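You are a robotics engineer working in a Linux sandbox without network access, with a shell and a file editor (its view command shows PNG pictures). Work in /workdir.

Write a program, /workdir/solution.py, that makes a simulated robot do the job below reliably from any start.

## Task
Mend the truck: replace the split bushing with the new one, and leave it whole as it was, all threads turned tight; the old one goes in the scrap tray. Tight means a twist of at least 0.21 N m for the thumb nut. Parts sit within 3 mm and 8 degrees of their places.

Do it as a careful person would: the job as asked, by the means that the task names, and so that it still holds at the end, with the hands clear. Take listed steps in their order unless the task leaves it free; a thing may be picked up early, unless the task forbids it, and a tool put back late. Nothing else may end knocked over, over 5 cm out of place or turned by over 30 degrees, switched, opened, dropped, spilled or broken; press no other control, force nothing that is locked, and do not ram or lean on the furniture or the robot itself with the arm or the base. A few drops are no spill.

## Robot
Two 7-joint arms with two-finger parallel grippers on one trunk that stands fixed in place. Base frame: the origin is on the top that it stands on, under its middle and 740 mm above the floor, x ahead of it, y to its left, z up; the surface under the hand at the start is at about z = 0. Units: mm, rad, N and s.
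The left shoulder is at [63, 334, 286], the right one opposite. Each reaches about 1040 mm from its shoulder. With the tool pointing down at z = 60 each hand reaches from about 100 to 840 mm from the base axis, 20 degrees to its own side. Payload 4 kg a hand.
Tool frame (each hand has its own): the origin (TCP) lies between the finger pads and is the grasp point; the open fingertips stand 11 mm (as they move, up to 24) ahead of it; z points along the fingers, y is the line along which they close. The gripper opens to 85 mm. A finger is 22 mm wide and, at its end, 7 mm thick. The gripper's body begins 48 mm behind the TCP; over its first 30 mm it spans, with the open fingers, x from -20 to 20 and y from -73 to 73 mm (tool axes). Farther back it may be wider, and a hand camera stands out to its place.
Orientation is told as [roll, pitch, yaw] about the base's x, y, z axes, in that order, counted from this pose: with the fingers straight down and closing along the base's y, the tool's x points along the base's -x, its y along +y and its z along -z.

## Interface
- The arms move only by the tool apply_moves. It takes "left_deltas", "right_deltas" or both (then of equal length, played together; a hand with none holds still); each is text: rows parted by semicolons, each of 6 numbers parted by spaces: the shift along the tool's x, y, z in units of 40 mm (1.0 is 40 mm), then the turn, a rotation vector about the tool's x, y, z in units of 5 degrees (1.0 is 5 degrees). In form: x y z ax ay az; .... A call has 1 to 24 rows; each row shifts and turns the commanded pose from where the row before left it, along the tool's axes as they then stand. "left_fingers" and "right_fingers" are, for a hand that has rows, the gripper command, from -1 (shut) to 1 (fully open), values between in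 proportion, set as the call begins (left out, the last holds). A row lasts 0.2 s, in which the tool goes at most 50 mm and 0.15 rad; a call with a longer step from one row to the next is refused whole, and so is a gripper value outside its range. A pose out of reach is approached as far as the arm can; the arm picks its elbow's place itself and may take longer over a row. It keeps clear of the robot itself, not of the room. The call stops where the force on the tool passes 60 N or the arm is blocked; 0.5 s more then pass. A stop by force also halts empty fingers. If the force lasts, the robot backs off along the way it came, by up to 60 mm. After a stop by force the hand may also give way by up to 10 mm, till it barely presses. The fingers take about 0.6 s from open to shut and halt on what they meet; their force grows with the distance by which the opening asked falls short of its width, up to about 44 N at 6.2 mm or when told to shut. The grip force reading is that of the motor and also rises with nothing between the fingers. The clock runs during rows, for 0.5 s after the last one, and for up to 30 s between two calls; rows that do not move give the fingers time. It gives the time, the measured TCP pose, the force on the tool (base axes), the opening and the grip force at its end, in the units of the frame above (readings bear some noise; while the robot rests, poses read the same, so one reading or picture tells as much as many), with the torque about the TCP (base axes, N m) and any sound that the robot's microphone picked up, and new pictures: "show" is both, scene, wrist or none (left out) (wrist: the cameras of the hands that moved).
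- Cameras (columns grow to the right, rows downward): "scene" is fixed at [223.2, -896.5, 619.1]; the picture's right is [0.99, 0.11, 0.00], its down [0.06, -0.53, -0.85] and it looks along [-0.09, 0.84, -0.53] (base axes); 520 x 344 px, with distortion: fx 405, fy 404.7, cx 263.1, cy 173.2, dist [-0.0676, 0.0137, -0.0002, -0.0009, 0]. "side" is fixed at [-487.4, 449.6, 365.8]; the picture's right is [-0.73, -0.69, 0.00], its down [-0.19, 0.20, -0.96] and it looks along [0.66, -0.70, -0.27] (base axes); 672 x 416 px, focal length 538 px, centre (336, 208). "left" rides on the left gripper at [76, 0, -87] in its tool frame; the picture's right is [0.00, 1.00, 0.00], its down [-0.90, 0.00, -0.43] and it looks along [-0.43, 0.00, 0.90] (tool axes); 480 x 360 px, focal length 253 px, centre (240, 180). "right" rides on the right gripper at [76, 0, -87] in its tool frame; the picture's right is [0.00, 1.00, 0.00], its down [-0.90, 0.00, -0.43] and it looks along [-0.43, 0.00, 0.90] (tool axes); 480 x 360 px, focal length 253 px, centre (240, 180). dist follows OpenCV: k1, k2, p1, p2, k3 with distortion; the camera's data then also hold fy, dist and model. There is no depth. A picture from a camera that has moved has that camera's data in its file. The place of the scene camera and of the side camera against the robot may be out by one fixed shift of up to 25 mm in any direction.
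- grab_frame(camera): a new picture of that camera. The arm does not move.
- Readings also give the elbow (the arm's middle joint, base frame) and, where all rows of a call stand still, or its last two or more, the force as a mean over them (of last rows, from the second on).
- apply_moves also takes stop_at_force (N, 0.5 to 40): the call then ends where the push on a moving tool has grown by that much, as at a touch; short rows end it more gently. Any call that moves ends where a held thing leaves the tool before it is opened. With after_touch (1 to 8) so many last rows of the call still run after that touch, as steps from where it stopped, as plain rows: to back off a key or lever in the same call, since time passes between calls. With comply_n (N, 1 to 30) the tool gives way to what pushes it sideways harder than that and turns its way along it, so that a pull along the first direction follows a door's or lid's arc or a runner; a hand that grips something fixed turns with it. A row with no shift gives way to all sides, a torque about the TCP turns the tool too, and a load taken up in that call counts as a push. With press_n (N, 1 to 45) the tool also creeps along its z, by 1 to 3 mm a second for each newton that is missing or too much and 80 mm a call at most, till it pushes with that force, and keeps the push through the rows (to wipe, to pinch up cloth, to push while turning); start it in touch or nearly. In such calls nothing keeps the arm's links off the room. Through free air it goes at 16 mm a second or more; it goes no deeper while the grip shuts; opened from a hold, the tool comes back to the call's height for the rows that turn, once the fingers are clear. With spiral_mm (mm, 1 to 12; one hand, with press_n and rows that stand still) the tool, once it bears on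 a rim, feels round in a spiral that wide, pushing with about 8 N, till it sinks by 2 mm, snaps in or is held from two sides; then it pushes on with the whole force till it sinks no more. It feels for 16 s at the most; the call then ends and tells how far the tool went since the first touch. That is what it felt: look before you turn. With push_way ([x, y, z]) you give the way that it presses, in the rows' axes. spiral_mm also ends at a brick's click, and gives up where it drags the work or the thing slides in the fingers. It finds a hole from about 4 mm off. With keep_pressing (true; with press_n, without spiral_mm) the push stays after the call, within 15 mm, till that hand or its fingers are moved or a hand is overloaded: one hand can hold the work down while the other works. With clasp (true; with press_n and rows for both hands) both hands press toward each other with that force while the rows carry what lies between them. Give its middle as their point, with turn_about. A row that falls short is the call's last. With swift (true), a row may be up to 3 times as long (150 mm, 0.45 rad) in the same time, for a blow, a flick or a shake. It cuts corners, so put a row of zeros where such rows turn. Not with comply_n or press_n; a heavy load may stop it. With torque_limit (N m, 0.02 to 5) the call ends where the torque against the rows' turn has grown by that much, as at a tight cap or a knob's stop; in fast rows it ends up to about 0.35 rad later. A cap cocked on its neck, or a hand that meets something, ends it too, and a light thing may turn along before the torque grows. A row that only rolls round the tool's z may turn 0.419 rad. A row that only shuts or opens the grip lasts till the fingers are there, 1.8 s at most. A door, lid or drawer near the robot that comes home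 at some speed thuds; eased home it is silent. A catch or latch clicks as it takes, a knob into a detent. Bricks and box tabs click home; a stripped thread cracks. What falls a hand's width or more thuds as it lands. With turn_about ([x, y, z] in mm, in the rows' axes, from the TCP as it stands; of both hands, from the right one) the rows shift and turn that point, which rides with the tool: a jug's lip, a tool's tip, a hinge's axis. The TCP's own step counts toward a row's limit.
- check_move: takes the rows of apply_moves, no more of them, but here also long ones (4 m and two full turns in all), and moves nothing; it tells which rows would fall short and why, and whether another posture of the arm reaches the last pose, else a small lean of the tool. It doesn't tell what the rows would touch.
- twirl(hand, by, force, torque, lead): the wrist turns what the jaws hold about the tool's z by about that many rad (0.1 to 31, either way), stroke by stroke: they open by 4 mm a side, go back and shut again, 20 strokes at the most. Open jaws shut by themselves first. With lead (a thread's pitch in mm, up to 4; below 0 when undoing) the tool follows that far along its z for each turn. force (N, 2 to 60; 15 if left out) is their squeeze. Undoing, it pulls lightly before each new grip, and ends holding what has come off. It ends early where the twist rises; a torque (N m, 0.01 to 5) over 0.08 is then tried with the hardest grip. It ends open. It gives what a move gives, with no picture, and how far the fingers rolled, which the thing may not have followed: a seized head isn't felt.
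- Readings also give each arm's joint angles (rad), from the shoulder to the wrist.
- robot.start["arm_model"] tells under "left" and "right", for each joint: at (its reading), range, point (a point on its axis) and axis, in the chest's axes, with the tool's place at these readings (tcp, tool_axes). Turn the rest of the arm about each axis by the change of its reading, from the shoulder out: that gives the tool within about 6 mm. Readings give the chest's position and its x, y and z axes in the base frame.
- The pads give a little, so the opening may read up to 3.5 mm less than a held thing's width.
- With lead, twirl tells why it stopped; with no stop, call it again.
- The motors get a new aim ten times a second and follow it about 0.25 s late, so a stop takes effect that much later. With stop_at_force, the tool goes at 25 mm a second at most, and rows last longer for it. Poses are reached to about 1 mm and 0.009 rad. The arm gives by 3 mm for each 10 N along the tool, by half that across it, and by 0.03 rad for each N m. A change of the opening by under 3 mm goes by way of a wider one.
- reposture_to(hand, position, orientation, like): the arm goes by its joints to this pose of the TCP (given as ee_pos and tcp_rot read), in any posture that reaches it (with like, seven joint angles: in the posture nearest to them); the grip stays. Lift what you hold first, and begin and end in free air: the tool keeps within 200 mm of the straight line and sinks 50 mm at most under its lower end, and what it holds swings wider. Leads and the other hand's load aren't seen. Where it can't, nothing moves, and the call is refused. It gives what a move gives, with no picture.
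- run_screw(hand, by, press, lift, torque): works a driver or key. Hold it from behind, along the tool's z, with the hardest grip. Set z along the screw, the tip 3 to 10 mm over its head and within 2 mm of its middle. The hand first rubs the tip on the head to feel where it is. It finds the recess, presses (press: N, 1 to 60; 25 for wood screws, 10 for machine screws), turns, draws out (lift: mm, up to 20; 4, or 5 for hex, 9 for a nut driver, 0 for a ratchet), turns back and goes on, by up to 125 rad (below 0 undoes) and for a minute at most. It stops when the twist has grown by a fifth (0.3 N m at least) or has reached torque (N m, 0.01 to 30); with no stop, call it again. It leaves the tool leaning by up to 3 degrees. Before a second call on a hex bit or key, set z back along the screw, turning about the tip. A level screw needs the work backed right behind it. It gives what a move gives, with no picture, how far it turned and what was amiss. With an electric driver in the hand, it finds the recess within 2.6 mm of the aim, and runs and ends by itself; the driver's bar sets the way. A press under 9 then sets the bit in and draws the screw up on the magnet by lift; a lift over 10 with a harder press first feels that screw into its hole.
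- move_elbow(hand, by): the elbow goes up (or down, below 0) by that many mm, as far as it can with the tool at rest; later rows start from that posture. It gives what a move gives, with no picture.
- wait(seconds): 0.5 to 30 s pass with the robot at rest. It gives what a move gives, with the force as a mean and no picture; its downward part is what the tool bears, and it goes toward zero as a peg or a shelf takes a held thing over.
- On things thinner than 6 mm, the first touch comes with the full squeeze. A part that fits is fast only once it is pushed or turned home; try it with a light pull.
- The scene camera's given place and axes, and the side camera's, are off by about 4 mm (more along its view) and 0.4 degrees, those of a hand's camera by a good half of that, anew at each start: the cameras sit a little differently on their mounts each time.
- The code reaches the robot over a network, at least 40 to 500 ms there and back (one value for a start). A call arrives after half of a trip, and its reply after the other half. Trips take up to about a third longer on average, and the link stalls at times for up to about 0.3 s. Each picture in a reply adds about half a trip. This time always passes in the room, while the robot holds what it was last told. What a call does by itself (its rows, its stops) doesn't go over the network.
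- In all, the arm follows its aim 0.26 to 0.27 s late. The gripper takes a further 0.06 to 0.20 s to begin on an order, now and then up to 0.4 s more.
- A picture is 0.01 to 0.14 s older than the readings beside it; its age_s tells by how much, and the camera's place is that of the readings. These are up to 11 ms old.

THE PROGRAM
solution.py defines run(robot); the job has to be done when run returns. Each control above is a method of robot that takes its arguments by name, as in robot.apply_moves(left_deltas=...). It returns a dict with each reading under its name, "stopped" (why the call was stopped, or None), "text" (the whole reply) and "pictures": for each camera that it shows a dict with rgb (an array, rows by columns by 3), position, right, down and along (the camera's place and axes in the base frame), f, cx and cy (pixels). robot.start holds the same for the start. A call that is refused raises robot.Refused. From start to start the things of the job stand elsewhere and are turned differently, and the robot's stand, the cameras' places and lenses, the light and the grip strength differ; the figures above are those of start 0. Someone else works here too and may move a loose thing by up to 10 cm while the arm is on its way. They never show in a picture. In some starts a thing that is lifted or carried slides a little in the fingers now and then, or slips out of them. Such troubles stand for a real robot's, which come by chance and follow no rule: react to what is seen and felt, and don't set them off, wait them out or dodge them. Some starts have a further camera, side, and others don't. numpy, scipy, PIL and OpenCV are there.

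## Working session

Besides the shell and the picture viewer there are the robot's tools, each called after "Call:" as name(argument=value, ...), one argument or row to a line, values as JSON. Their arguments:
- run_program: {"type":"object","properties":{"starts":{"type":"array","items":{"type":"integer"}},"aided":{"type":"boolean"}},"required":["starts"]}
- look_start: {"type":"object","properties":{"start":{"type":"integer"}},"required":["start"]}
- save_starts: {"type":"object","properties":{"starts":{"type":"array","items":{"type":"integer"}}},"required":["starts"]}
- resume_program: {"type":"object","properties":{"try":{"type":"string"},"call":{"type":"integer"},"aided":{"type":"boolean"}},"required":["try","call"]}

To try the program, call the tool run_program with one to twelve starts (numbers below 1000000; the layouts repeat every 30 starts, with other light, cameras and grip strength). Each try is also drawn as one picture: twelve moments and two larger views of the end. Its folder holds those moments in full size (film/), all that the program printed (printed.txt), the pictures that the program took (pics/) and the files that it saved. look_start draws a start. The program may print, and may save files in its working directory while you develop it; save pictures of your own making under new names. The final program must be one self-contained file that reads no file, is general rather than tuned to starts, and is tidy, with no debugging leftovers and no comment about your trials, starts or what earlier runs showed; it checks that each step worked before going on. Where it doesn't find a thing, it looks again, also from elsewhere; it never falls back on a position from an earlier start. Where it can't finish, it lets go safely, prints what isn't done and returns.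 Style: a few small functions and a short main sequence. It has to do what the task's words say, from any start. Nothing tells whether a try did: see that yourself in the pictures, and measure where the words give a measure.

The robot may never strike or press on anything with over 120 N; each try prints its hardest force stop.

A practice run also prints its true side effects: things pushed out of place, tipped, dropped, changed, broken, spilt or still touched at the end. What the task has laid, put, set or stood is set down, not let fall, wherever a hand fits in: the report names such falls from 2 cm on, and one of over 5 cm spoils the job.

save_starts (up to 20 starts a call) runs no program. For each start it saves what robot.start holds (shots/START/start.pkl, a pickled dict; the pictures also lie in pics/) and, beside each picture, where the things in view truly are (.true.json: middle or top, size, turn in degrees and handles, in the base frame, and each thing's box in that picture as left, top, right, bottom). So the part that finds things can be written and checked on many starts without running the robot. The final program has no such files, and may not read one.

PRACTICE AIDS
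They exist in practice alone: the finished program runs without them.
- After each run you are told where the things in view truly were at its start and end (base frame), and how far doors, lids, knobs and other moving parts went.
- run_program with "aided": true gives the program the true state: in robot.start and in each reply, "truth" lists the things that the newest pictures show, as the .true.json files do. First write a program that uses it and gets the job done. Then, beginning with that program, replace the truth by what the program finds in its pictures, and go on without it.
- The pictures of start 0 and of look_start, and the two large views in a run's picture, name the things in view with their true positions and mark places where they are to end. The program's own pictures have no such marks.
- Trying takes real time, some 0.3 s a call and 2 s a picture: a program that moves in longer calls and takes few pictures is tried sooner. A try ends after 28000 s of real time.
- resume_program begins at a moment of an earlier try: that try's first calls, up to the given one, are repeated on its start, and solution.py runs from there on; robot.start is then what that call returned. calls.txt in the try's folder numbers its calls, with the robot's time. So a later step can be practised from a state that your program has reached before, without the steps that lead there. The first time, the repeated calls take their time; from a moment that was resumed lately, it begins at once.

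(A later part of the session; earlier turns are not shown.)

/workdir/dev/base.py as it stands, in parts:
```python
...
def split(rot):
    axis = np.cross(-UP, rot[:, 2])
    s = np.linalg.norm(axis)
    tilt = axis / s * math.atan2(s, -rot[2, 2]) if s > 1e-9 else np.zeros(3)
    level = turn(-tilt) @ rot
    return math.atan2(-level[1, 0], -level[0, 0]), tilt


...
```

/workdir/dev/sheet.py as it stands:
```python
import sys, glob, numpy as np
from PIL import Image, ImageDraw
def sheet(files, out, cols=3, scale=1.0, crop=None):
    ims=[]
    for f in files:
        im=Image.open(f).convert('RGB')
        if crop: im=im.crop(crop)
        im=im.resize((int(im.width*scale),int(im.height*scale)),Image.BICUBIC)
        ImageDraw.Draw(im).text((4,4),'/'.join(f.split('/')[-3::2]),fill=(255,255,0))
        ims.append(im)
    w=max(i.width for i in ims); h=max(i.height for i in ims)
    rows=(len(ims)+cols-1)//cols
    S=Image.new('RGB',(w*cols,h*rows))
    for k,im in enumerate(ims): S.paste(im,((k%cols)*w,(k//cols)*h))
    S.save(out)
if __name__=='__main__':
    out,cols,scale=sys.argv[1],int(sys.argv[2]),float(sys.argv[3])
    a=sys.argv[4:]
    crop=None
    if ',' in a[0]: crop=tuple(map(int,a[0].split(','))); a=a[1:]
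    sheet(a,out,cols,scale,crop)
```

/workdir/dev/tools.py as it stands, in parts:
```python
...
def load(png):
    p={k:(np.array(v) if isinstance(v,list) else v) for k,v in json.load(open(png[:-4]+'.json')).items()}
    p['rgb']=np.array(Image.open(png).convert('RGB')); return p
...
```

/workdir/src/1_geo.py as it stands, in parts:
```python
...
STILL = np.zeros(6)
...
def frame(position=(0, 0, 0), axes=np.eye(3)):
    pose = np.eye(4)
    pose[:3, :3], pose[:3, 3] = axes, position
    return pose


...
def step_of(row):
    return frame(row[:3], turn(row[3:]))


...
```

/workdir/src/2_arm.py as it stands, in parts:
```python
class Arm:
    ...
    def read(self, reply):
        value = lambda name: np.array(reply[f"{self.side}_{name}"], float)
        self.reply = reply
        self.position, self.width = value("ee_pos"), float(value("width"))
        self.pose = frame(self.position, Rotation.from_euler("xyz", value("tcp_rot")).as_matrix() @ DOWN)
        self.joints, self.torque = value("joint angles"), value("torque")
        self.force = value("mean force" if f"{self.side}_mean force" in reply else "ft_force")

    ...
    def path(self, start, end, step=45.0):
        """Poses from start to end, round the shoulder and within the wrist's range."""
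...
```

```bash
cd /workdir && for s in 35 52; do sed -e "s/, 'truth'.*//" runs/012_start$s/printed.txt | cut -c1-330; done; for s in 30 51; do grep "^new\|^truck" runs/012_start$s/printed.txt | sed -e "s/, 'truth'.*//"  | cut -c1-500; done
```

```text
   1.1                          l  2 [542.5  -2.1 350.7] e[-0.7 -0.2  0.7] yaw -0.0 tilt 0.1 F[ 0.4  0.6 -1.2] T[-0.02  0.01 -0.01] w 85.3 q[ 0.53  0.73 -0.23  0.67  0.15  1.76  2.47] 
   3.5 go                       l  8 [237.1  17.5 378.8] e[ 2.64 -2.5   2.51] yaw 0.0 tilt 27.7 F[-0.7 -0.1 -0.3] T[ 0.01 -0.01 -0.03] w 85.3 q[ 0.51  0.35 -0.39  1.33 -0.25  1.78  2.23] 
   4.6 go                       l  1 [235.1  18.8 377.7] e[ 0.64 -1.2   1.41] yaw 0.2 tilt 28.2 F[-0.2 -0.1  0. ] T[-0.01  0.    0.  ] w 85.3 q[ 0.51  0.36 -0.39  1.34 -0.25  1.78  2.23] 
   7.2                          l  8 [545.5   0.7 345.5] e[ 2.3  2.6 -4.5] yaw -0.1 tilt 0.3 F[ 0.4 -0.3  0.4] T[ 0.02 -0.01 -0.03] w 85.3 q[ 0.51  0.74 -0.25  0.67  0.17  1.75  2.48] 
   8.5                          r  3 [ 396.6 -527.2  349.4] e[ 1.   0.1 -0.6] yaw 20.2 tilt 0.3 F[ 1.1 -0.2 -0.6] T[0.04 0.01 0.  ] w 85.2 q[-0.16  0.19  0.47  1.53 -0.09  1.44 -2.16] 
  10.1 go                       r  4 [ 282.4 -490.1  375.7] e[-0.89 -0.2  -0.59] yaw 20.1 tilt 27.9 F[ 0.  -0.7  0.3] T[0.   0.03 0.01] w 85.2 q[ 0.05  0.15  0.42  1.59  0.26  1.77 -2.41] 
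  11.7                          r  4 [ 395.9 -526.1  349.7] e[ 0.3  1.2 -0.3] yaw 20.1 tilt 0.5 F[-0.8  0.2 -0.2] T[ 0.    0.02 -0.02] w 85.2 q[-0.15  0.19  0.48  1.52 -0.09  1.46 -2.16] 
  13.6 go                       r  5 [ 273.8 -360.9  336.9] e[-2.2  0.1 -3.1] yaw 36.8 tilt 0.3 F[-1.   0.   0.2] T[0.02 0.   0.02] w 85.2 q[ 0.11 -0.24  0.18  1.96  0.05  1.41 -2.44] 
  14.5 go                       r  1 [ 275.7 -361.2  339.3] e[-0.3 -0.2 -0.7] yaw 36.8 tilt 0.2 F[-0.7 -1.   0. ] T[-0.02  0.03  0.01] w 85.2 q[ 0.11 -0.23  0.19  1.95  0.05  1.42 -2.43] 
  15.9 go                       r  3 [ 276.  -359.5  241.6] e[0.  1.5 1.6] yaw 36.8 tilt 0.3 F[ 0.1  0.9 -0.2] T[0.01 0.   0.01] w 85.2 q[ 0.08 -0.14  0.2   2.21  0.03  1.07 -2.4 ] 
  18.9 go                       r 11 [ 277.5 -361.5  240. ] e[ 1.5 -0.5  0. ] yaw 126.9 tilt 0.3 F[ 0.7 -0.1  0.4] T[-0.02 -0.02  0.  ] w 85.2 q[ 0.25 -0.15  0.35  2.22  0.06  1.06 -0.86] 
  22.0 go                       r 11 [ 277.9 -362.   239.8] e[ 1.9 -1.  -0.2] yaw -143.2 tilt 0.2 F[0.5 0.  0. ] T[-0.01  0.   -0.01] w 85.2 q[ 0.51 -0.18  0.56  2.23  0.11  1.06  0.64] 
  25.0 go                       r 11 [ 276.3 -359.9  239.2] e[ 0.3  1.1 -0.8] yaw -53.3 tilt 0.2 F[-0.2  0.1 -0.1] T[-0.04  0.02  0.03] w 85.2 q[ 0.88 -0.25  0.84  2.23  0.2   1.08  2.05] 
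  26.5 go                       r  2 [ 275.3 -361.   152.7] e[-0.7 -0.   2.7] yaw -53.6 tilt 0.2 F[-0.1  0.5  0.1] T[ 0.02  0.01 -0.02] w 85.2 q[ 0.88  0.05  1.09  2.44 -0.07  0.69  2.47] 
  29.5 go                       r 11 [ 276.8 -360.   148.9] e[ 0.8  1.  -1.1] yaw -143.1 tilt 0.2 F[ 0.5 -0.7  0.5] T[ 0.02  0.01 -0.02] w 85.2 q[ 1.04  0.1   1.3   2.44 -0.15  0.68  1.02] 
  32.6 go                       r 11 [ 276.4 -361.1  149.5] e[ 0.4 -0.1 -0.5] yaw 126.6 tilt 0.2 F[-0.8 -1.1 -0.4] T[-0.01  0.    0.02] w 85.2 q[ 1.2   0.37  1.72  2.45 -0.51  0.82 -0.04] 
  35.7 go                       r 11 [ 275.6 -361.2  148.9] e[-0.4 -0.2 -1.1] yaw 36.8 tilt 0.1 F[ 0.6 -0.5 -0.5] T[ 0.02 -0.01  0.02] w 85.2 q[ 1.04  0.8   1.98  2.45 -0.79  1.21 -1.07] 
new bushing [ 398. -257.    8.] 0 60 {'stopped': None, 'text': 'every row is in reach', 'every row is in reach': ''
new bushing [ 398. -257.    8.] 0 80 {'stopped': None, 'text': 'every row is in reach', 'every row is in reach': ''
new bushing [ 398. -257.    8.] 0 100 {'stopped': None, 'text': 'every row is in reach', 'every row is in reach': ''
new bushing [ 398. -257.    8.] 0 340 {'stopped': None, 'text': 'every row is in reach', 'every row is in reach': ''
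  38.3 go                       r  4 [ 276.9 -359.6  312.3] e[1.3 1.6 2.3] yaw 36.9 tilt 0.2 F[ 0.4  0.8 -0.2] T[-0.02  0.01  0.01] w 85.2 q[ 1.24  0.74  2.39  2.05 -0.48  1.67 -1.26] 
  39.2 go                       r  1 [ 276.1 -360.9  311.4] e[0.5 0.3 1.4] yaw 36.9 tilt 0.2 F[ 0.3  0.4 -1.1] T[0.05 0.03 0.01] w 85.2 q[ 1.24  0.73  2.38  2.05 -0.48  1.66 -1.25] 
  40.9 go                       r  4 [ 400.5 -256.5  311.9] e[ 2.5  0.5 -3. ] yaw 59.8 tilt 0.3 F[0.4 0.2 0. ] T[ 0.    0.   -0.01] w 85.2 q[ 1.24  0.81  2.    1.76 -0.72  1.74 -1.33] 
  41.8 go                       r  1 [ 399.  -257.   313.3] e[ 1.   0.  -1.6] yaw 59.8 tilt 0.0 F[-0.4 -0.4  0.5] T[ 0.02 -0.02 -0.04] w 85.2 q[ 1.24  0.8   2.    1.76 -0.72  1.74 -1.33] 
  43.1 go                       r  3 [ 396.4 -258.8  184.7] e[-1.6 -1.8 -0.2] yaw 60.3 tilt 0.2 F[-0.2  0.2  0.1] T[-0.04  0.01  0.01] w 85.2 q[ 1.19  0.95  1.82  2.04 -0.91  1.49 -1.18] 
  44.2                          r  1 [ 395.5 -257.8  139.7] e[-2.5 -0.8 -0.2] yaw 60.3 tilt 0.2 F[-1.4 -0.5 -0.9] T[0.01 0.01 0.  ] w 85.2 q[ 1.16  1.    1.73  2.12 -1.    1.41 -1.13] 
truck scrap [  28. -141.    4.] 30 20 {'stopped': None, 'text': 'every row is in reach', 'every row is in reach': ''
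truck scrap [  28. -141.    4.] 30 180 {'stopped': None, 'text': 'every row is in reach', 'every row is in reach': ''
truck scrap [  28. -141.    4.] -30 200 {'stopped': None, 'text': 'every row is in reach', 'every row is in reach': ''
truck scrap [  28. -141.    4.] -30 0 {'stopped': None, 'text': "right hand would fall short: row 11, 12, 13, 14, 15, 16 (row 11: the arm would meet the robot's body; short by 33.0 mm and 0.314 rad; another posture of the arm reaches the last pose)", 'right hand would fall short': "row 11, 12, 13, 14, 15, 16 (row 11: the arm wou
  46.9 go                       r  4 [ 394.7 -258.   310.4] e[-0.8 -0.2  0.4] yaw 60.3 tilt 0.3 F[ 0.5 -0.1  0.3] T[0.06 0.   0.01] w 85.2 q[ 1.26  0.8   2.01  1.78 -0.72  1.72 -1.32] 
  52.4 go                       r 24 [ 187.4 -156.   297.5] e[ 0.86 -0.05 -1.54] yaw -103.0 tilt 18.2 F[ 0.6 -0.8 -0.4] T[ 0.03  0.01 -0.01] w 85.2 q[ 2.43  0.06  1.78  1.95 -0.15  1.51  0.73] 
  56.1 go                       r 15 [  38.9 -135.7  307.3] e[-0.61  1.22  0.44] yaw 20.2 tilt 29.7 F[ 0.4  0.7 -0.2] T[0.02 0.01 0.02] w 85.2 q[ 2.88  0.18  2.01  2.05 -0.4   1.65  2.74] 
  58.3 go                       r  3 [  38.  -133.8  177.5] e[-1.23  3.11 -0.2 ] yaw 19.7 tilt 30.4 F[ 0.3 -0.3  0.2] T[ 0.01 -0.02 -0.03] w 85.2 q[ 2.05  0.39  1.22  2.31 -0.59  1.29  3.06] 
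  59.4 go                       r  1 [  39.  -134.4  177.9] e[-0.23  2.51  0.2 ] yaw 19.6 tilt 30.1 F[-0.6  0.4  0.3] T[-0.01  0.01 -0.02] w 85.2 q[ 2.04  0.37  1.2   2.31 -0.58  1.28  3.05] 
  60.6                          r  1 [  39.9 -135.6  139.7] e[0.67 1.31 2.  ] yaw 20.2 tilt 30.1 F[0.3 0.5 0.3] T[0.05 0.02 0.01] w 85.2 q[ 1.74  0.39  0.83  2.36 -0.62  1.1   3.06] 
real 4013.8990070819855 4109.86891579628
   1.2                          l  2 [542.3  -2.5 350. ] e[-1.2 -0.6  0. ] yaw -0.0 tilt 0.1 F[ 0.7  0.  -1.2] T[-0.02  0.04  0.02] w 85.4 q[ 0.52  0.73 -0.24  0.67  0.16  1.75  2.47] 
   3.9 go                       l  8 [234.8  19.5 376.8] e[ 0.34 -0.5   0.51] yaw 0.1 tilt 27.9 F[0.1 0.2 0.7] T[-0.03 -0.02  0.01] w 85.4 q[ 0.5   0.35 -0.39  1.35 -0.25  1.77  2.24] 
   6.8                          l  8 [542.9   1.2 346.9] e[-0.6  3.1 -3.1] yaw 0.0 tilt 0.3 F[ 0.1 -0.7  0.2] T[-0.01  0.    0.  ] w 85.4 q[ 0.51  0.73 -0.25  0.68  0.16  1.75  2.47] 
   8.4                          r  3 [ 441.6 -608.3  350.2] e[-0.3  0.8  0.2] yaw 20.2 tilt 0.3 F[ 0.1  0.2 -0.4] T[ 0.    0.01 -0.01] w 84.9 q[-0.38  0.39  0.4   1.25 -0.15  1.52 -2.03] 
  10.5 go                       r  5 [ 283.  -490.1  375.5] e[-0.29 -0.2  -0.79] yaw 20.3 tilt 27.6 F[-1.   0.4 -0.2] T[-0.02  0.01  0.  ] w 84.9 q[ 0.01  0.15  0.37  1.59  0.26  1.77 -2.42] 
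  12.9                          r  5 [ 442.8 -610.5  350.5] e[ 0.9 -1.4  0.5] yaw 20.2 tilt 0.4 F[-0.4  0.2  0.2] T[-0.03  0.02  0.01] w 84.9 q[-0.36  0.41  0.43  1.23 -0.16  1.54 -2.02] 
  16.3 go                       l 11 [ 138.3 -149.   341.1] e[-1.7  1.   1.1] yaw -35.5 tilt 0.3 F[-0.8  0.6  0.2] T[-0.02  0.   -0.03] w 85.4 q[ 1.14  0.47 -0.47  1.2   0.21  1.53  2.19] 
  17.9 go                       l  3 [ 140.1 -150.5  238.1] e[ 0.1 -0.5 -1.9] yaw -35.5 tilt 0.4 F[0.7 0.6 0. ] T[0.01 0.01 0.03] w 85.4 q[ 1.13  0.52 -0.44  1.44  0.23  1.24  2.17] 
  21.3 go                       l 11 [ 140.5 -150.9  240. ] e[ 0.5 -0.9  0. ] yaw 54.3 tilt 0.2 F[-0.1  0.5 -0.7] T[-0.04 -0.01 -0.01] w 85.4 q[ 1.36  0.48 -0.07  1.45  0.04  1.22  0.76] 
  24.7 go                       l 11 [ 141.4 -151.3  240.2] e[ 1.4 -1.3  0.2] yaw 144.4 tilt 0.3 F[ 0.  -0.2 -0.1] T[0.02 0.   0.04] w 85.4 q[ 1.58  0.48  0.28  1.46 -0.14  1.21 -0.66] 
  28.1 go                       l 11 [ 140.6 -150.5  240. ] e[ 0.6 -0.5 -0. ] yaw -125.3 tilt 0.3 F[-0.5 -0.2 -0.1] T[ 0.    0.03 -0.05] w 85.4 q[ 1.81  0.52  0.65  1.48 -0.33  1.25 -2.07] 
  30.1 go                       l  3 [ 141.5 -149.5  149.6] e[ 1.5  0.5 -0.4] yaw -125.5 tilt 0.2 F[ 0.4  0.  -0.3] T[-0.01  0.01  0.01] w 85.4 q[ 1.79  0.62  0.62  1.63 -0.41  1.02 -1.99] 
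  33.8 go                       l 11 [ 140.6 -150.4  150.8] e[ 0.6 -0.4  0.8] yaw 144.5 tilt 0.4 F[-0.7 -0.4  0.5] T[-0.02  0.01  0.02] w 85.4 q[ 1.54  0.58  0.21  1.61 -0.13  0.97 -0.67] 
  37.2 go                       l 11 [ 140.2 -149.9  150.5] e[0.2 0.1 0.5] yaw 54.1 tilt 0.2 F[-0.5  1.1  1.3] T[-0.03  0.03 -0.02] w 85.4 q[ 1.27  0.59 -0.2   1.6   0.14  0.97  0.68] 
  40.7 go                       l 11 [ 140.1 -150.6  150.4] e[ 0.1 -0.6  0.4] yaw -35.6 tilt 0.2 F[-0.9 -0.9  0. ] T[0.01 0.   0.02] w 85.4 q[ 1.02  0.67 -0.62  1.59  0.43  1.03  2.  ] 
new bushing [ 211. -436.   18.] 30 60 {'stopped': None, 'text': 'left hand would fall short: row 6, 7, 8, 9, 10, 11, 12, 13, 14, 15, 16, 17 (row 6: the arm would meet the other arm; short by 24.0 mm and 0.122 rad; another posture of the arm reaches the last pose)', 'left hand would fall short': 'row 6, 7, 8, 9, 10, 11, 12, 13, 1
new bushing [ 211. -436.   18.] 20 80 {'stopped': None, 'text': 'left hand would fall short: row 6, 7, 8, 9, 10, 11, 12, 13, 14, 15, 16, 17, 18, 19 (row 6: the arm would meet the other arm; short by 14.0 mm and 0.087 rad; another posture of the arm reaches the last pose)', 'left hand would fall short': 'row 6, 7, 8, 9, 10, 11, 1
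new bushing [ 211. -436.   18.] 30 80 {'stopped': None, 'text': 'left hand would fall short: row 6, 7, 8, 9, 10, 11, 12, 13, 14, 15, 16, 17, 18, 19 (row 6: the arm would meet the other arm; short by 10.0 mm and 0.052 rad; another posture of the arm reaches the last pose)', 'left hand would fall short': 'row 6, 7, 8, 9, 10, 11, 1
new bushing [ 211. -436.   18.] -30 240 {'stopped': None, 'text': 'left hand would fall short: row 5, 6, 7, 8, 9, 10, 11, 12, 13, 14, 15, 16, 17, 18, 19, 20, 21 (row 5: the arm would meet the other arm; short by 20.0 mm and 0.297 rad; another posture of the arm reaches the last pose)', 'left hand would fall short': 'row 5, 6, 7,
  44.8 go                       l  4 [ 140.2 -151.4  311.3] e[ 0.1 -0.8  1.3] yaw -35.4 tilt 0.2 F[0.1 0.  0. ] T[ 0.04 -0.02  0.03] w 85.4 q[ 1.    0.52 -0.7   1.27  0.33  1.46  2.09] 
  47.2 go                       l 13 [ 166.9 -292.5  305.6] e[-50.07 133.15 -16.1 ] yaw 11.3 tilt 14.5 F[0.1 0.1 0.4] T[-0.01 -0.04 -0.02] w 85.4 q[ 1.09  0.72 -0.53  0.93  0.2   1.36  1.45] ['left hand out of reach, approached as far as the arm can: row 7 (row 7: the arm would meet the other arm; short by 15.0 mm and 0.087 rad)
  48.4 go                       l  7 [ 167.4 -292.1  305.8] e[-49.57 133.55 -15.9 ] yaw 11.2 tilt 14.6 F[-0.7  0.5 -0.3] T[0.01 0.02 0.03] w 85.4 q[ 1.09  0.72 -0.53  0.93  0.2   1.35  1.45] ['left hand out of reach, approached as far as the arm can: row 1 (row 1: the arm would meet the other arm; short by 21.0 mm and 0.122 rad)
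  49.8 go                       l  7 [ 167.4 -292.1  305.7] e[-49.58 133.55 -16.  ] yaw 11.2 tilt 14.6 F[0.1 0.5 0.4] T[-0.02  0.01 -0.01] w 85.4 q[ 1.09  0.72 -0.53  0.93  0.2   1.36  1.45] ['left hand out of reach, approached as far as the arm can: row 1 (row 1: the arm would meet the other arm; short by 21.0 mm and 0.122 rad)
the left arm does not get to [ 217. -426.  322.]
truck scrap [120. 180.   4.] -20 140 {'stopped': None, 'text': 'every row is in reach', 'every row is in reach': ''
truck scrap [120. 180.   4.] -20 120 {'stopped': None, 'text': 'every row is in reach', 'every row is in reach': ''
truck scrap [120. 180.   4.] 30 0 {'stopped': None, 'text': 'every row is in reach', 'every row is in reach': ''
truck scrap [120. 180.   4.] -30 120 {'stopped': None, 'text': 'every row is in reach', 'every row is in reach': ''
  53.0 go                       l  1 [ 167. -292.  310.] e[-0.4  0.1 -0. ] yaw 11.2 tilt 14.6 F[ 0.  -0.1 -0.4] T[-0.01  0.02  0.  ] w 85.4 q[ 1.09  0.72 -0.53  0.92  0.2   1.37  1.45] 
  57.5 go                       l 17 [126.7 174.6 310.5] e[ 0.44 -0.15  1.04] yaw 140.3 tilt 20.0 F[-1.   0.4  0.1] T[-0.02 -0.07  0.  ] w 85.4 q[ 0.78 -0.07 -0.18  1.97 -0.1   1.57 -0.25] 
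  59.1 go                       l  3 [126.3 174.8 178.7] e[ 0.04  0.05 -0.76] yaw 140.0 tilt 20.5 F[ 0.4  0.5 -0.3] T[-0.03 -0.02 -0.01] w 85.4 q[ 0.79  0.15 -0.21  2.26 -0.09  1.07 -0.25] 
  60.5                          l  1 [125.  173.6 139.2] e[-1.26 -1.15 -0.26] yaw 140.0 tilt 20.3 F[ 0.5  0.  -1.2] T[-0.04  0.02  0.  ] w 85.4 q[ 0.85  0.25 -0.17  2.33 -0.08  0.91 -0.27] 
real 4013.44086766243 4119.6003074646
new bushing [  31. -220.    8.] 10 80 {'stopped': None, 'text': 'left hand would fall short: row 16, 17, 18 (row 16: the arm would meet the other arm; short by 41.0 mm and 0.0 rad; no clear posture reaches the last pose from here; it does with the tool turned by [-0.052, -0.262, 0.052] rad about the base axes)', 'left hand would fall short': 'row 16, 17, 18 (row 16: the arm would meet the other arm; short by 41.0 mm and 0.0 rad; no clear posture reaches the last pose from here; it does with the 
new bushing [  31. -220.    8.] 10 120 {'stopped': None, 'text': 'left hand would fall short: row 21, 22, 23 (row 21: the arm would meet the other arm; short by 56.0 mm and 0.0 rad; no clear posture reaches the last pose from here; it does with the tool turned by [-0.07, -0.244, 0.035] rad about the base axes)', 'left hand would fall short': 'row 21, 22, 23 (row 21: the arm would meet the other arm; short by 56.0 mm and 0.0 rad; no clear posture reaches the last pose from here; it does with the 
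new bushing [  31. -220.    8.] 20 160 {'stopped': None, 'text': 'left hand would fall short: row 6, 7, 8, 9, 10, 11, 12, 13, 14, 15, 16 (row 6: the arm would meet the other arm; short by 5.0 mm and 0.087 rad; another posture of the arm reaches the last pose)', 'left hand would fall short': 'row 6, 7, 8, 9, 10, 11, 12, 13, 14, 15, 16 (row 6: the arm would meet the other arm; short by 5.0 mm and 0.087 rad; another posture of the arm reaches the last pose)'
new bushing [  31. -220.    8.] -10 300 {'stopped': None, 'text': 'every row is in reach', 'every row is in reach': ''
truck scrap [120. 180.   4.] -20 140 {'stopped': None, 'text': 'every row is in reach', 'every row is in reach': ''
truck scrap [120. 180.   4.] -20 120 {'stopped': None, 'text': 'every row is in reach', 'every row is in reach': ''
truck scrap [120. 180.   4.] 30 0 {'stopped': None, 'text': 'every row is in reach', 'every row is in reach': ''
truck scrap [120. 180.   4.] -30 120 {'stopped': None, 'text': 'every row is in reach', 'every row is in reach': ''
new bushing [ 190. -355.    8.] 10 40 {'stopped': None, 'text': 'left hand would fall short: row 6, 7, 8, 9, 10, 11, 12, 13, 14 (row 6: the arm would meet the other arm; short by 16.0 mm and 0.07 rad; another posture of the arm reaches the last pose)', 'left hand would fall short': 'row 6, 7, 8, 9, 10, 11, 12, 13, 14 (row 6: the arm would meet the other arm; short by 16.0 mm and 0.07 rad; another posture of the arm reaches the last pose)'
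new bushing [ 190. -355.    8.] 20 20 {'stopped': None, 'text': 'left hand would fall short: row 6, 7, 8, 9, 10, 11 (row 6: the arm would meet the other arm; short by 30.0 mm and 0.105 rad; another posture of the arm reaches the last pose)', 'left hand would fall short': 'row 6, 7, 8, 9, 10, 11 (row 6: the arm would meet the other arm; short by 30.0 mm and 0.105 rad; another posture of the arm reaches the last pose)'
new bushing [ 190. -355.    8.] 20 40 {'stopped': None, 'text': 'left hand would fall short: row 7, 8, 9, 10, 11, 12 (row 7: the arm would meet the other arm; short by 14.0 mm and 0.07 rad; another posture of the arm reaches the last pose)', 'left hand would fall short': 'row 7, 8, 9, 10, 11, 12 (row 7: the arm would meet the other arm; short by 14.0 mm and 0.07 rad; another posture of the arm reaches the last pose)'
new bushing [ 190. -355.    8.] 20 60 {'stopped': None, 'text': 'left hand would fall short: row 9, 10, 11, 12, 13, 14 (row 9: the arm would meet the other arm; short by 24.0 mm and 0.157 rad; another posture of the arm reaches the last pose)', 'left hand would fall short': 'row 9, 10, 11, 12, 13, 14 (row 9: the arm would meet the other arm; short by 24.0 mm and 0.157 rad; another posture of the arm reaches the last pose)'
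truck scrap [120. 180.   4.] -20 140 {'stopped': None, 'text': 'every row is in reach', 'every row is in reach': ''
truck scrap [120. 180.   4.] -20 120 {'stopped': None, 'text': 'every row is in reach', 'every row is in reach': ''
truck scrap [120. 180.   4.] 30 0 {'stopped': None, 'text': 'every row is in reach', 'every row is in reach': ''
truck scrap [120. 180.   4.] -30 120 {'stopped': None, 'text': 'every row is in reach', 'every row is in reach': ''
```

```bash
cd /workdir && python3 dev/sheet.py viz/s.png 5 0.8 $(ls runs/012_start30/pics/*.png runs/012_start35/pics/*.png | grep -v "000_")
```

```text
(no output)
```

View /workdir/viz/s.png

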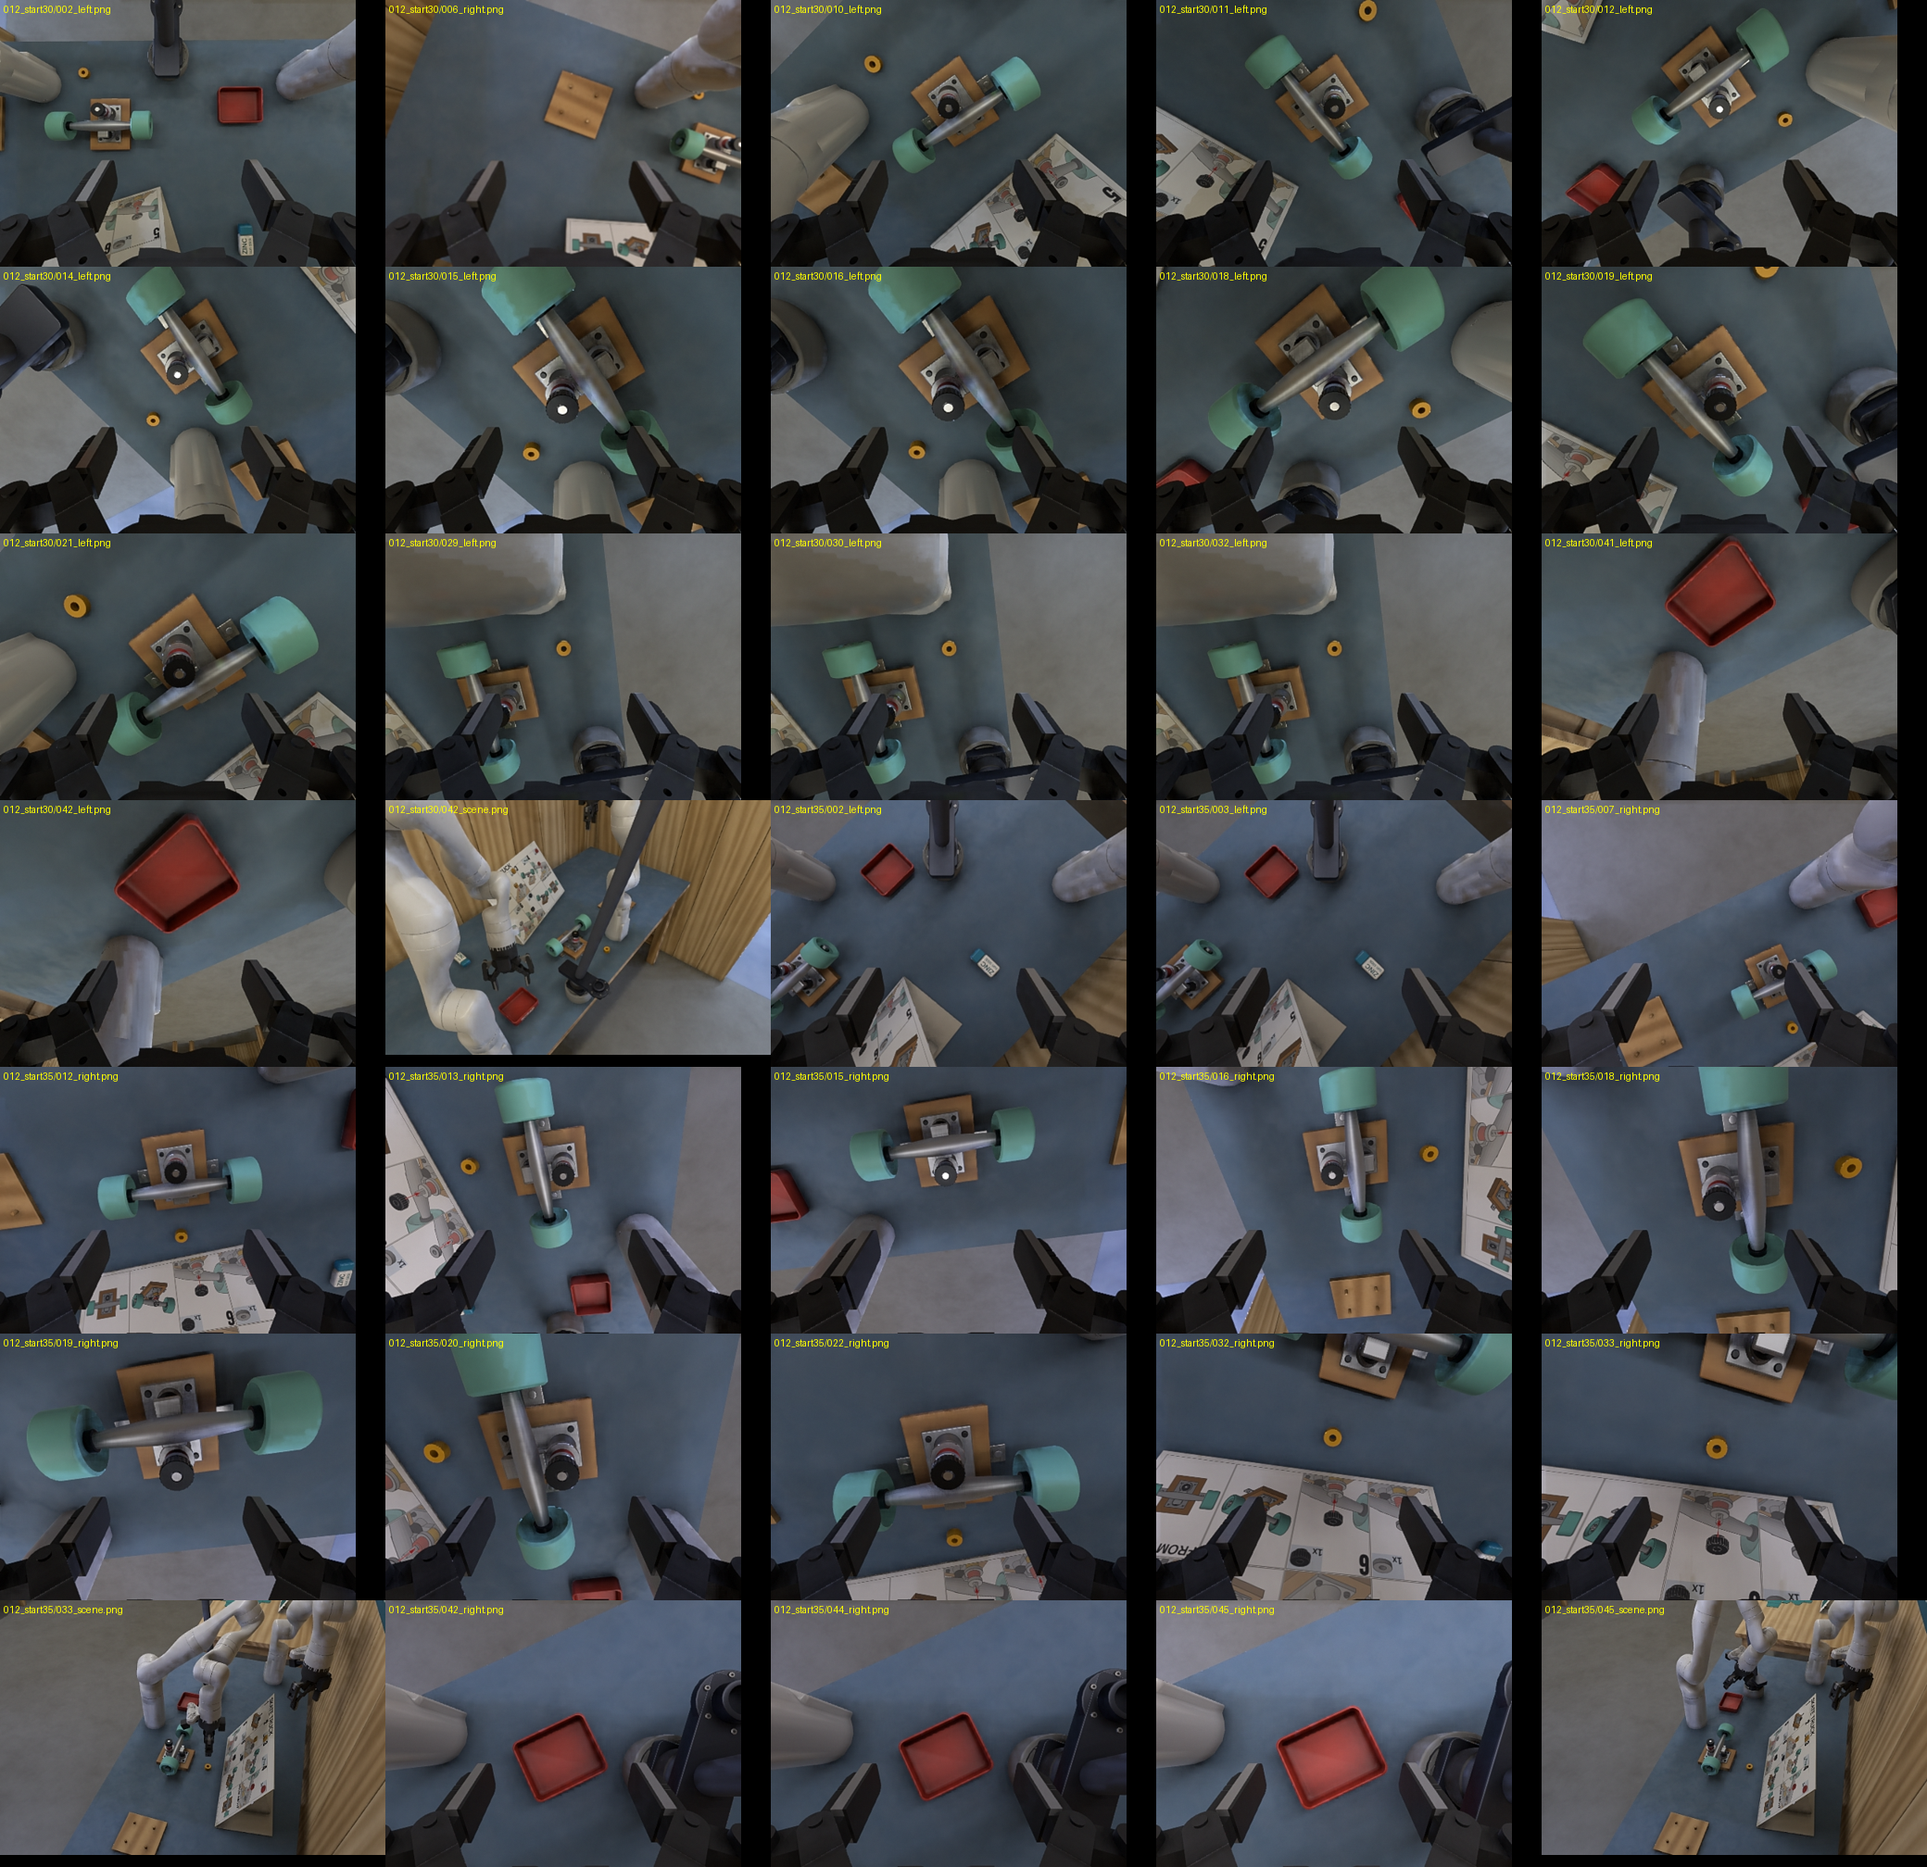

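```bash
cd /workdir && python3 - <<'E'
import pickle,numpy as np
for s in range(30):
    st=pickle.load(open(f'shots/{s}/start.pkl','rb'))
    print(s,[(k,p['rgb'].shape[:2],p['f'],p.get('model'),None if 'dist' not in p else np.round(p['dist'][:2],2).tolist()) for k,p in st['pictures'].items()], st['chest position'])
E
```

```text
0 [('scene', (344, 520), 405.0, 'radial', [-0.07, 0.01]), ('right', (360, 480), 253.4, None, None), ('left', (360, 480), 253.4, None, None), ('side', (416, 672), 537.5, None, None)] [-0.1, 0.0, 286.0]
1 [('scene', (344, 520), 364.9, 'radial', [-0.07, 0.01]), ('right', (360, 480), 253.4, None, None), ('left', (360, 480), 253.4, None, None), ('side', (416, 672), 505.0, None, None)] [-0.1, -0.0, 285.7]
2 [('scene', (344, 520), 359.6, 'radial', [-0.07, 0.01]), ('right', (360, 480), 253.4, None, None), ('left', (360, 480), 253.4, None, None), ('side', (416, 672), 571.5, None, None)] [0.0, -0.1, 285.7]
3 [('scene', (344, 520), 435.9, 'radial', [-0.07, 0.01]), ('right', (360, 480), 253.4, None, None), ('left', (360, 480), 253.4, None, None), ('side', (416, 672), 514.8, None, None)] [-0.2, 0.1, 285.8]
4 [('scene', (344, 520), 411.3, 'radial', [-0.07, 0.01]), ('right', (360, 480), 253.4, None, None), ('left', (360, 480), 253.4, None, None), ('side', (416, 672), 497.1, None, None)] [-0.1, 0.0, 285.8]
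5 [('scene', (344, 520), 349.8, 'radial', [-0.07, 0.01]), ('right', (360, 480), 253.4, None, None), ('left', (360, 480), 253.4, None, None), ('side', (416, 672), 571.5, None, None)] [0.0, 0.1, 285.8]
6 [('scene', (344, 520), 414.7, 'radial', [-0.07, 0.01]), ('right', (360, 480), 253.4, None, None), ('left', (360, 480), 253.4, None, None), ('side', (416, 672), 515.9, None, None)] [0.0, -0.0, 285.8]
7 [('scene', (344, 520), 435.9, 'radial', [-0.07, 0.01]), ('right', (360, 480), 253.4, None, None), ('left', (360, 480), 253.4, None, None), ('side', (416, 672), 475.6, None, None)] [-0.1, 0.1, 285.7]
8 [('scene', (344, 520), 359.1, 'radial', [-0.07, 0.01]), ('right', (360, 480), 253.4, None, None), ('left', (360, 480), 253.4, None, None), ('side', (416, 672), 571.5, None, None)] [0.0, -0.0, 285.7]
9 [('scene', (344, 520), 417.0, 'radial', [-0.07, 0.01]), ('right', (360, 480), 253.4, None, None), ('left', (360, 480), 253.4, None, None), ('side', (416, 672), 508.1, None, None)] [-0.0, 0.1, 285.8]
10 [('scene', (344, 520), 407.9, 'radial', [-0.07, 0.01]), ('right', (360, 480), 253.4, None, None), ('left', (360, 480), 253.4, None, None), ('side', (416, 672), 571.5, None, None)] [0.2, 0.3, 286.0]
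11 [('scene', (344, 520), 352.3, 'radial', [-0.07, 0.01]), ('right', (360, 480), 253.4, None, None), ('left', (360, 480), 253.4, None, None), ('side', (416, 672), 571.5, None, None)] [0.1, 0.1, 285.8]
12 [('scene', (344, 520), 435.9, 'radial', [-0.07, 0.01]), ('right', (360, 480), 253.4, None, None), ('left', (360, 480), 253.4, None, None), ('side', (416, 672), 551.7, None, None)] [-0.2, -0.2, 285.8]
13 [('scene', (344, 520), 385.6, 'radial', [-0.07, 0.01]), ('right', (360, 480), 253.4, None, None), ('left', (360, 480), 253.4, None, None), ('side', (416, 672), 545.3, None, None)] [-0.0, -0.0, 285.8]
14 [('scene', (344, 520), 435.9, 'radial', [-0.07, 0.01]), ('right', (360, 480), 253.4, None, None), ('left', (360, 480), 253.4, None, None), ('side', (416, 672), 562.7, None, None)] [0.1, -0.1, 286.0]
15 [('scene', (344, 520), 435.9, 'radial', [-0.07, 0.01]), ('right', (360, 480), 253.4, None, None), ('left', (360, 480), 253.4, None, None), ('side', (416, 672), 571.5, None, None)] [0.1, -0.1, 285.8]
16 [('scene', (344, 520), 435.9, 'radial', [-0.07, 0.01]), ('right', (360, 480), 253.4, None, None), ('left', (360, 480), 253.4, None, None), ('side', (416, 672), 571.5, None, None)] [0.0, -0.0, 285.9]
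17 [('scene', (344, 520), 420.4, 'radial', [-0.07, 0.01]), ('right', (360, 480), 253.4, None, None), ('left', (360, 480), 253.4, None, None), ('side', (416, 672), 552.3, None, None)] [0.0, -0.0, 285.7]
18 [('scene', (344, 520), 435.9, 'radial', [-0.07, 0.01]), ('right', (360, 480), 253.4, None, None), ('left', (360, 480), 253.4, None, None), ('side', (416, 672), 571.5, None, None)] [-0.0, 0.0, 285.9]
19 [('scene', (344, 520), 353.2, 'radial', [-0.07, 0.01]), ('right', (360, 480), 253.4, None, None), ('left', (360, 480), 253.4, None, None), ('side', (416, 672), 504.6, None, None)] [-0.0, 0.0, 285.8]
20 [('scene', (344, 520), 435.9, 'radial', [-0.07, 0.01]), ('right', (360, 480), 253.4, None, None), ('left', (360, 480), 253.4, None, None), ('side', (416, 672), 571.5, None, None)] [0.1, 0.0, 286.0]
21 [('scene', (344, 520), 428.6, 'radial', [-0.07, 0.01]), ('right', (360, 480), 253.4, None, None), ('left', (360, 480), 253.4, None, None), ('side', (416, 672), 571.5, None, None)] [0.3, -0.1, 285.7]
22 [('scene', (344, 520), 334.6, 'radial', [-0.07, 0.01]), ('right', (360, 480), 253.4, None, None), ('left', (360, 480), 253.4, None, None), ('side', (416, 672), 540.1, None, None)] [0.0, 0.0, 285.8]
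23 [('scene', (344, 520), 435.9, 'radial', [-0.07, 0.01]), ('right', (360, 480), 253.4, None, None), ('left', (360, 480), 253.4, None, None), ('side', (416, 672), 571.5, None, None)] [0.1, -0.2, 285.6]
24 [('scene', (344, 520), 435.9, 'radial', [-0.07, 0.01]), ('right', (360, 480), 253.4, None, None), ('left', (360, 480), 253.4, None, None), ('side', (416, 672), 497.5, None, None)] [0.0, 0.2, 285.8]
25 [('scene', (344, 520), 409.3, 'radial', [-0.07, 0.01]), ('right', (360, 480), 253.4, None, None), ('left', (360, 480), 253.4, None, None), ('side', (416, 672), 550.6, None, None)] [0.1, 0.1, 285.8]
26 [('scene', (344, 520), 435.9, 'radial', [-0.07, 0.01]), ('right', (360, 480), 253.4, None, None), ('left', (360, 480), 253.4, None, None), ('side', (416, 672), 571.5, None, None)] [0.0, -0.0, 285.7]
27 [('scene', (344, 520), 435.9, 'radial', [-0.07, 0.01]), ('right', (360, 480), 253.4, None, None), ('left', (360, 480), 253.4, None, None), ('side', (416, 672), 571.5, None, None)] [0.1, -0.1, 285.7]
28 [('scene', (344, 520), 295.3, 'radial', [-0.07, 0.01]), ('right', (360, 480), 253.4, None, None), ('left', (360, 480), 253.4, None, None), ('side', (416, 672), 532.4, None, None)] [-0.1, 0.1, 285.9]
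29 [('scene', (344, 520), 414.0, 'radial', [-0.07, 0.01]), ('right', (360, 480), 253.4, None, None), ('left', (360, 480), 253.4, None, None), ('side', (416, 672), 479.3, None, None)] [0.1, 0.1, 285.8]
```

```bash
cd /workdir && cat > src/3_view.py <<'E'


class View:
    """A picture of a hand camera, with the camera's pose corrected by its mounting error."""

    def __init__(self, picture, error=STILL):
        axes = np.c_[picture["right"], picture["down"], picture["along"]]
        self.given = frame(picture["position"], Rotation.from_matrix(axes).as_matrix())
        self.pose = self.given @ step_of(error)
        self.focal, self.centre = picture["f"], np.array([picture["cx"], picture["cy"]]) - 0.5
        self.rgb = cv2.GaussianBlur(picture["rgb"].astype(np.float32), (0, 0), 0.7)
        self.hue, self.saturation, self.value = cv2.split(cv2.cvtColor(self.rgb, cv2.COLOR_RGB2HSV))

    def project(self, points):
        local = (points - self.pose[:3, 3]) @ self.pose[:3, :3]
        return self.centre + self.focal * local[..., :2] / np.maximum(local[..., 2:], 1.0)

    def onto_level(self, pixels, z):
        rays = np.c_[(np.atleast_2d(pixels) - self.centre) / self.focal, np.ones(len(np.atleast_2d(pixels)))]
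        rays = rays @ self.pose[:3, :3].T
        return self.pose[:3, 3] + rays * (z - self.pose[2, 3]) / np.minimum(rays[:, 2:], -0.05)

    def sample(self, image, pixels, outside=0.0):
        flat = np.clip(pixels.reshape(-1, pixels.shape[-2], 2), -9, 9999).astype(np.float32)
        values = cv2.remap(image.astype(np.float32, copy=False), flat, None, cv2.INTER_LINEAR, borderValue=[outside] * 3)
        return values.reshape(pixels.shape[:-1] + image.shape[2:])

    def table(self):
        """Mask of the pixels that show the bare, blue-grey table."""
        red, green, blue = cv2.split(np.log(cv2.GaussianBlur(self.rgb, (0, 0), 1.0) + 4))
        cool, greenish = blue - red, green - (red + blue) / 2
        bluish = (cool > 0.15) & (greenish < 0.2) & (self.value > 30)
        if bluish.mean() < 0.02:
            return bluish
        usual = [np.median(channel[bluish]) for channel in (cool, greenish, green)]
        return ((cool > 0.5 * usual[0]) & (abs(greenish - usual[1]) < 0.12) & (abs(green - usual[2]) < 0.6))
E
cat > dev/lab.py <<'E'
import sys, glob, json, os, time
sys.path.insert(0,'/workdir/dev')
from tools import load
from PIL import Image, ImageDraw
src=''.join(open(f).read() for f in sorted(glob.glob('/workdir/src/*.py')))
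exec(compile(src,'src','exec'))
def pics(run, side='*'):
    return sorted(f for f in glob.glob(f'/workdir/runs/{run}/pics/*_{side}.png') if f.endswith(('left.png','right.png')))
def tile(ims,cols,out='/workdir/viz/s.png',scale=1):
    ims=[cv2.resize(np.clip(i,0,255).astype(np.uint8),None,fx=scale,fy=scale,interpolation=cv2.INTER_AREA if scale<1 else cv2.INTER_CUBIC) for i in ims]
    h=max(i.shape[0] for i in ims); w=max(i.shape[1] for i in ims)
    S=np.zeros((h*((len(ims)+cols-1)//cols),w*cols,3),np.uint8)
    for k,i in enumerate(ims):
        if i.ndim==2: i=np.dstack([i]*3)
        S[k//cols*h:k//cols*h+i.shape[0],k%cols*w:k%cols*w+i.shape[1]]=i
    Image.fromarray(S).save(out)
def label(im,t):
    im=np.ascontiguousarray(np.clip(im,0,255).astype(np.uint8)); cv2.putText(im,t,(3,14),0,0.45,(255,255,0),1); return im
E
python3 - <<'E'
exec(open('dev/lab.py').read())
ims=[]
fs=[]
for r in ('012_start30','012_start35','012_start51','012_start52'):
    f=pics(r); fs+=[f[2],f[4],f[6],f[8]]
fs+=[f'shots/{s}/pics/000_right.png' for s in (3,6,9,13,14,17,19,24)]
for f in fs:
    v=View(load(f)); m=v.table()
    im=v.rgb*1.3; im[m]=im[m]*0.5+np.array([0,110,0]); ims.append(im)
tile(ims,6,scale=0.66)
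E
```

```text
(no output)
```

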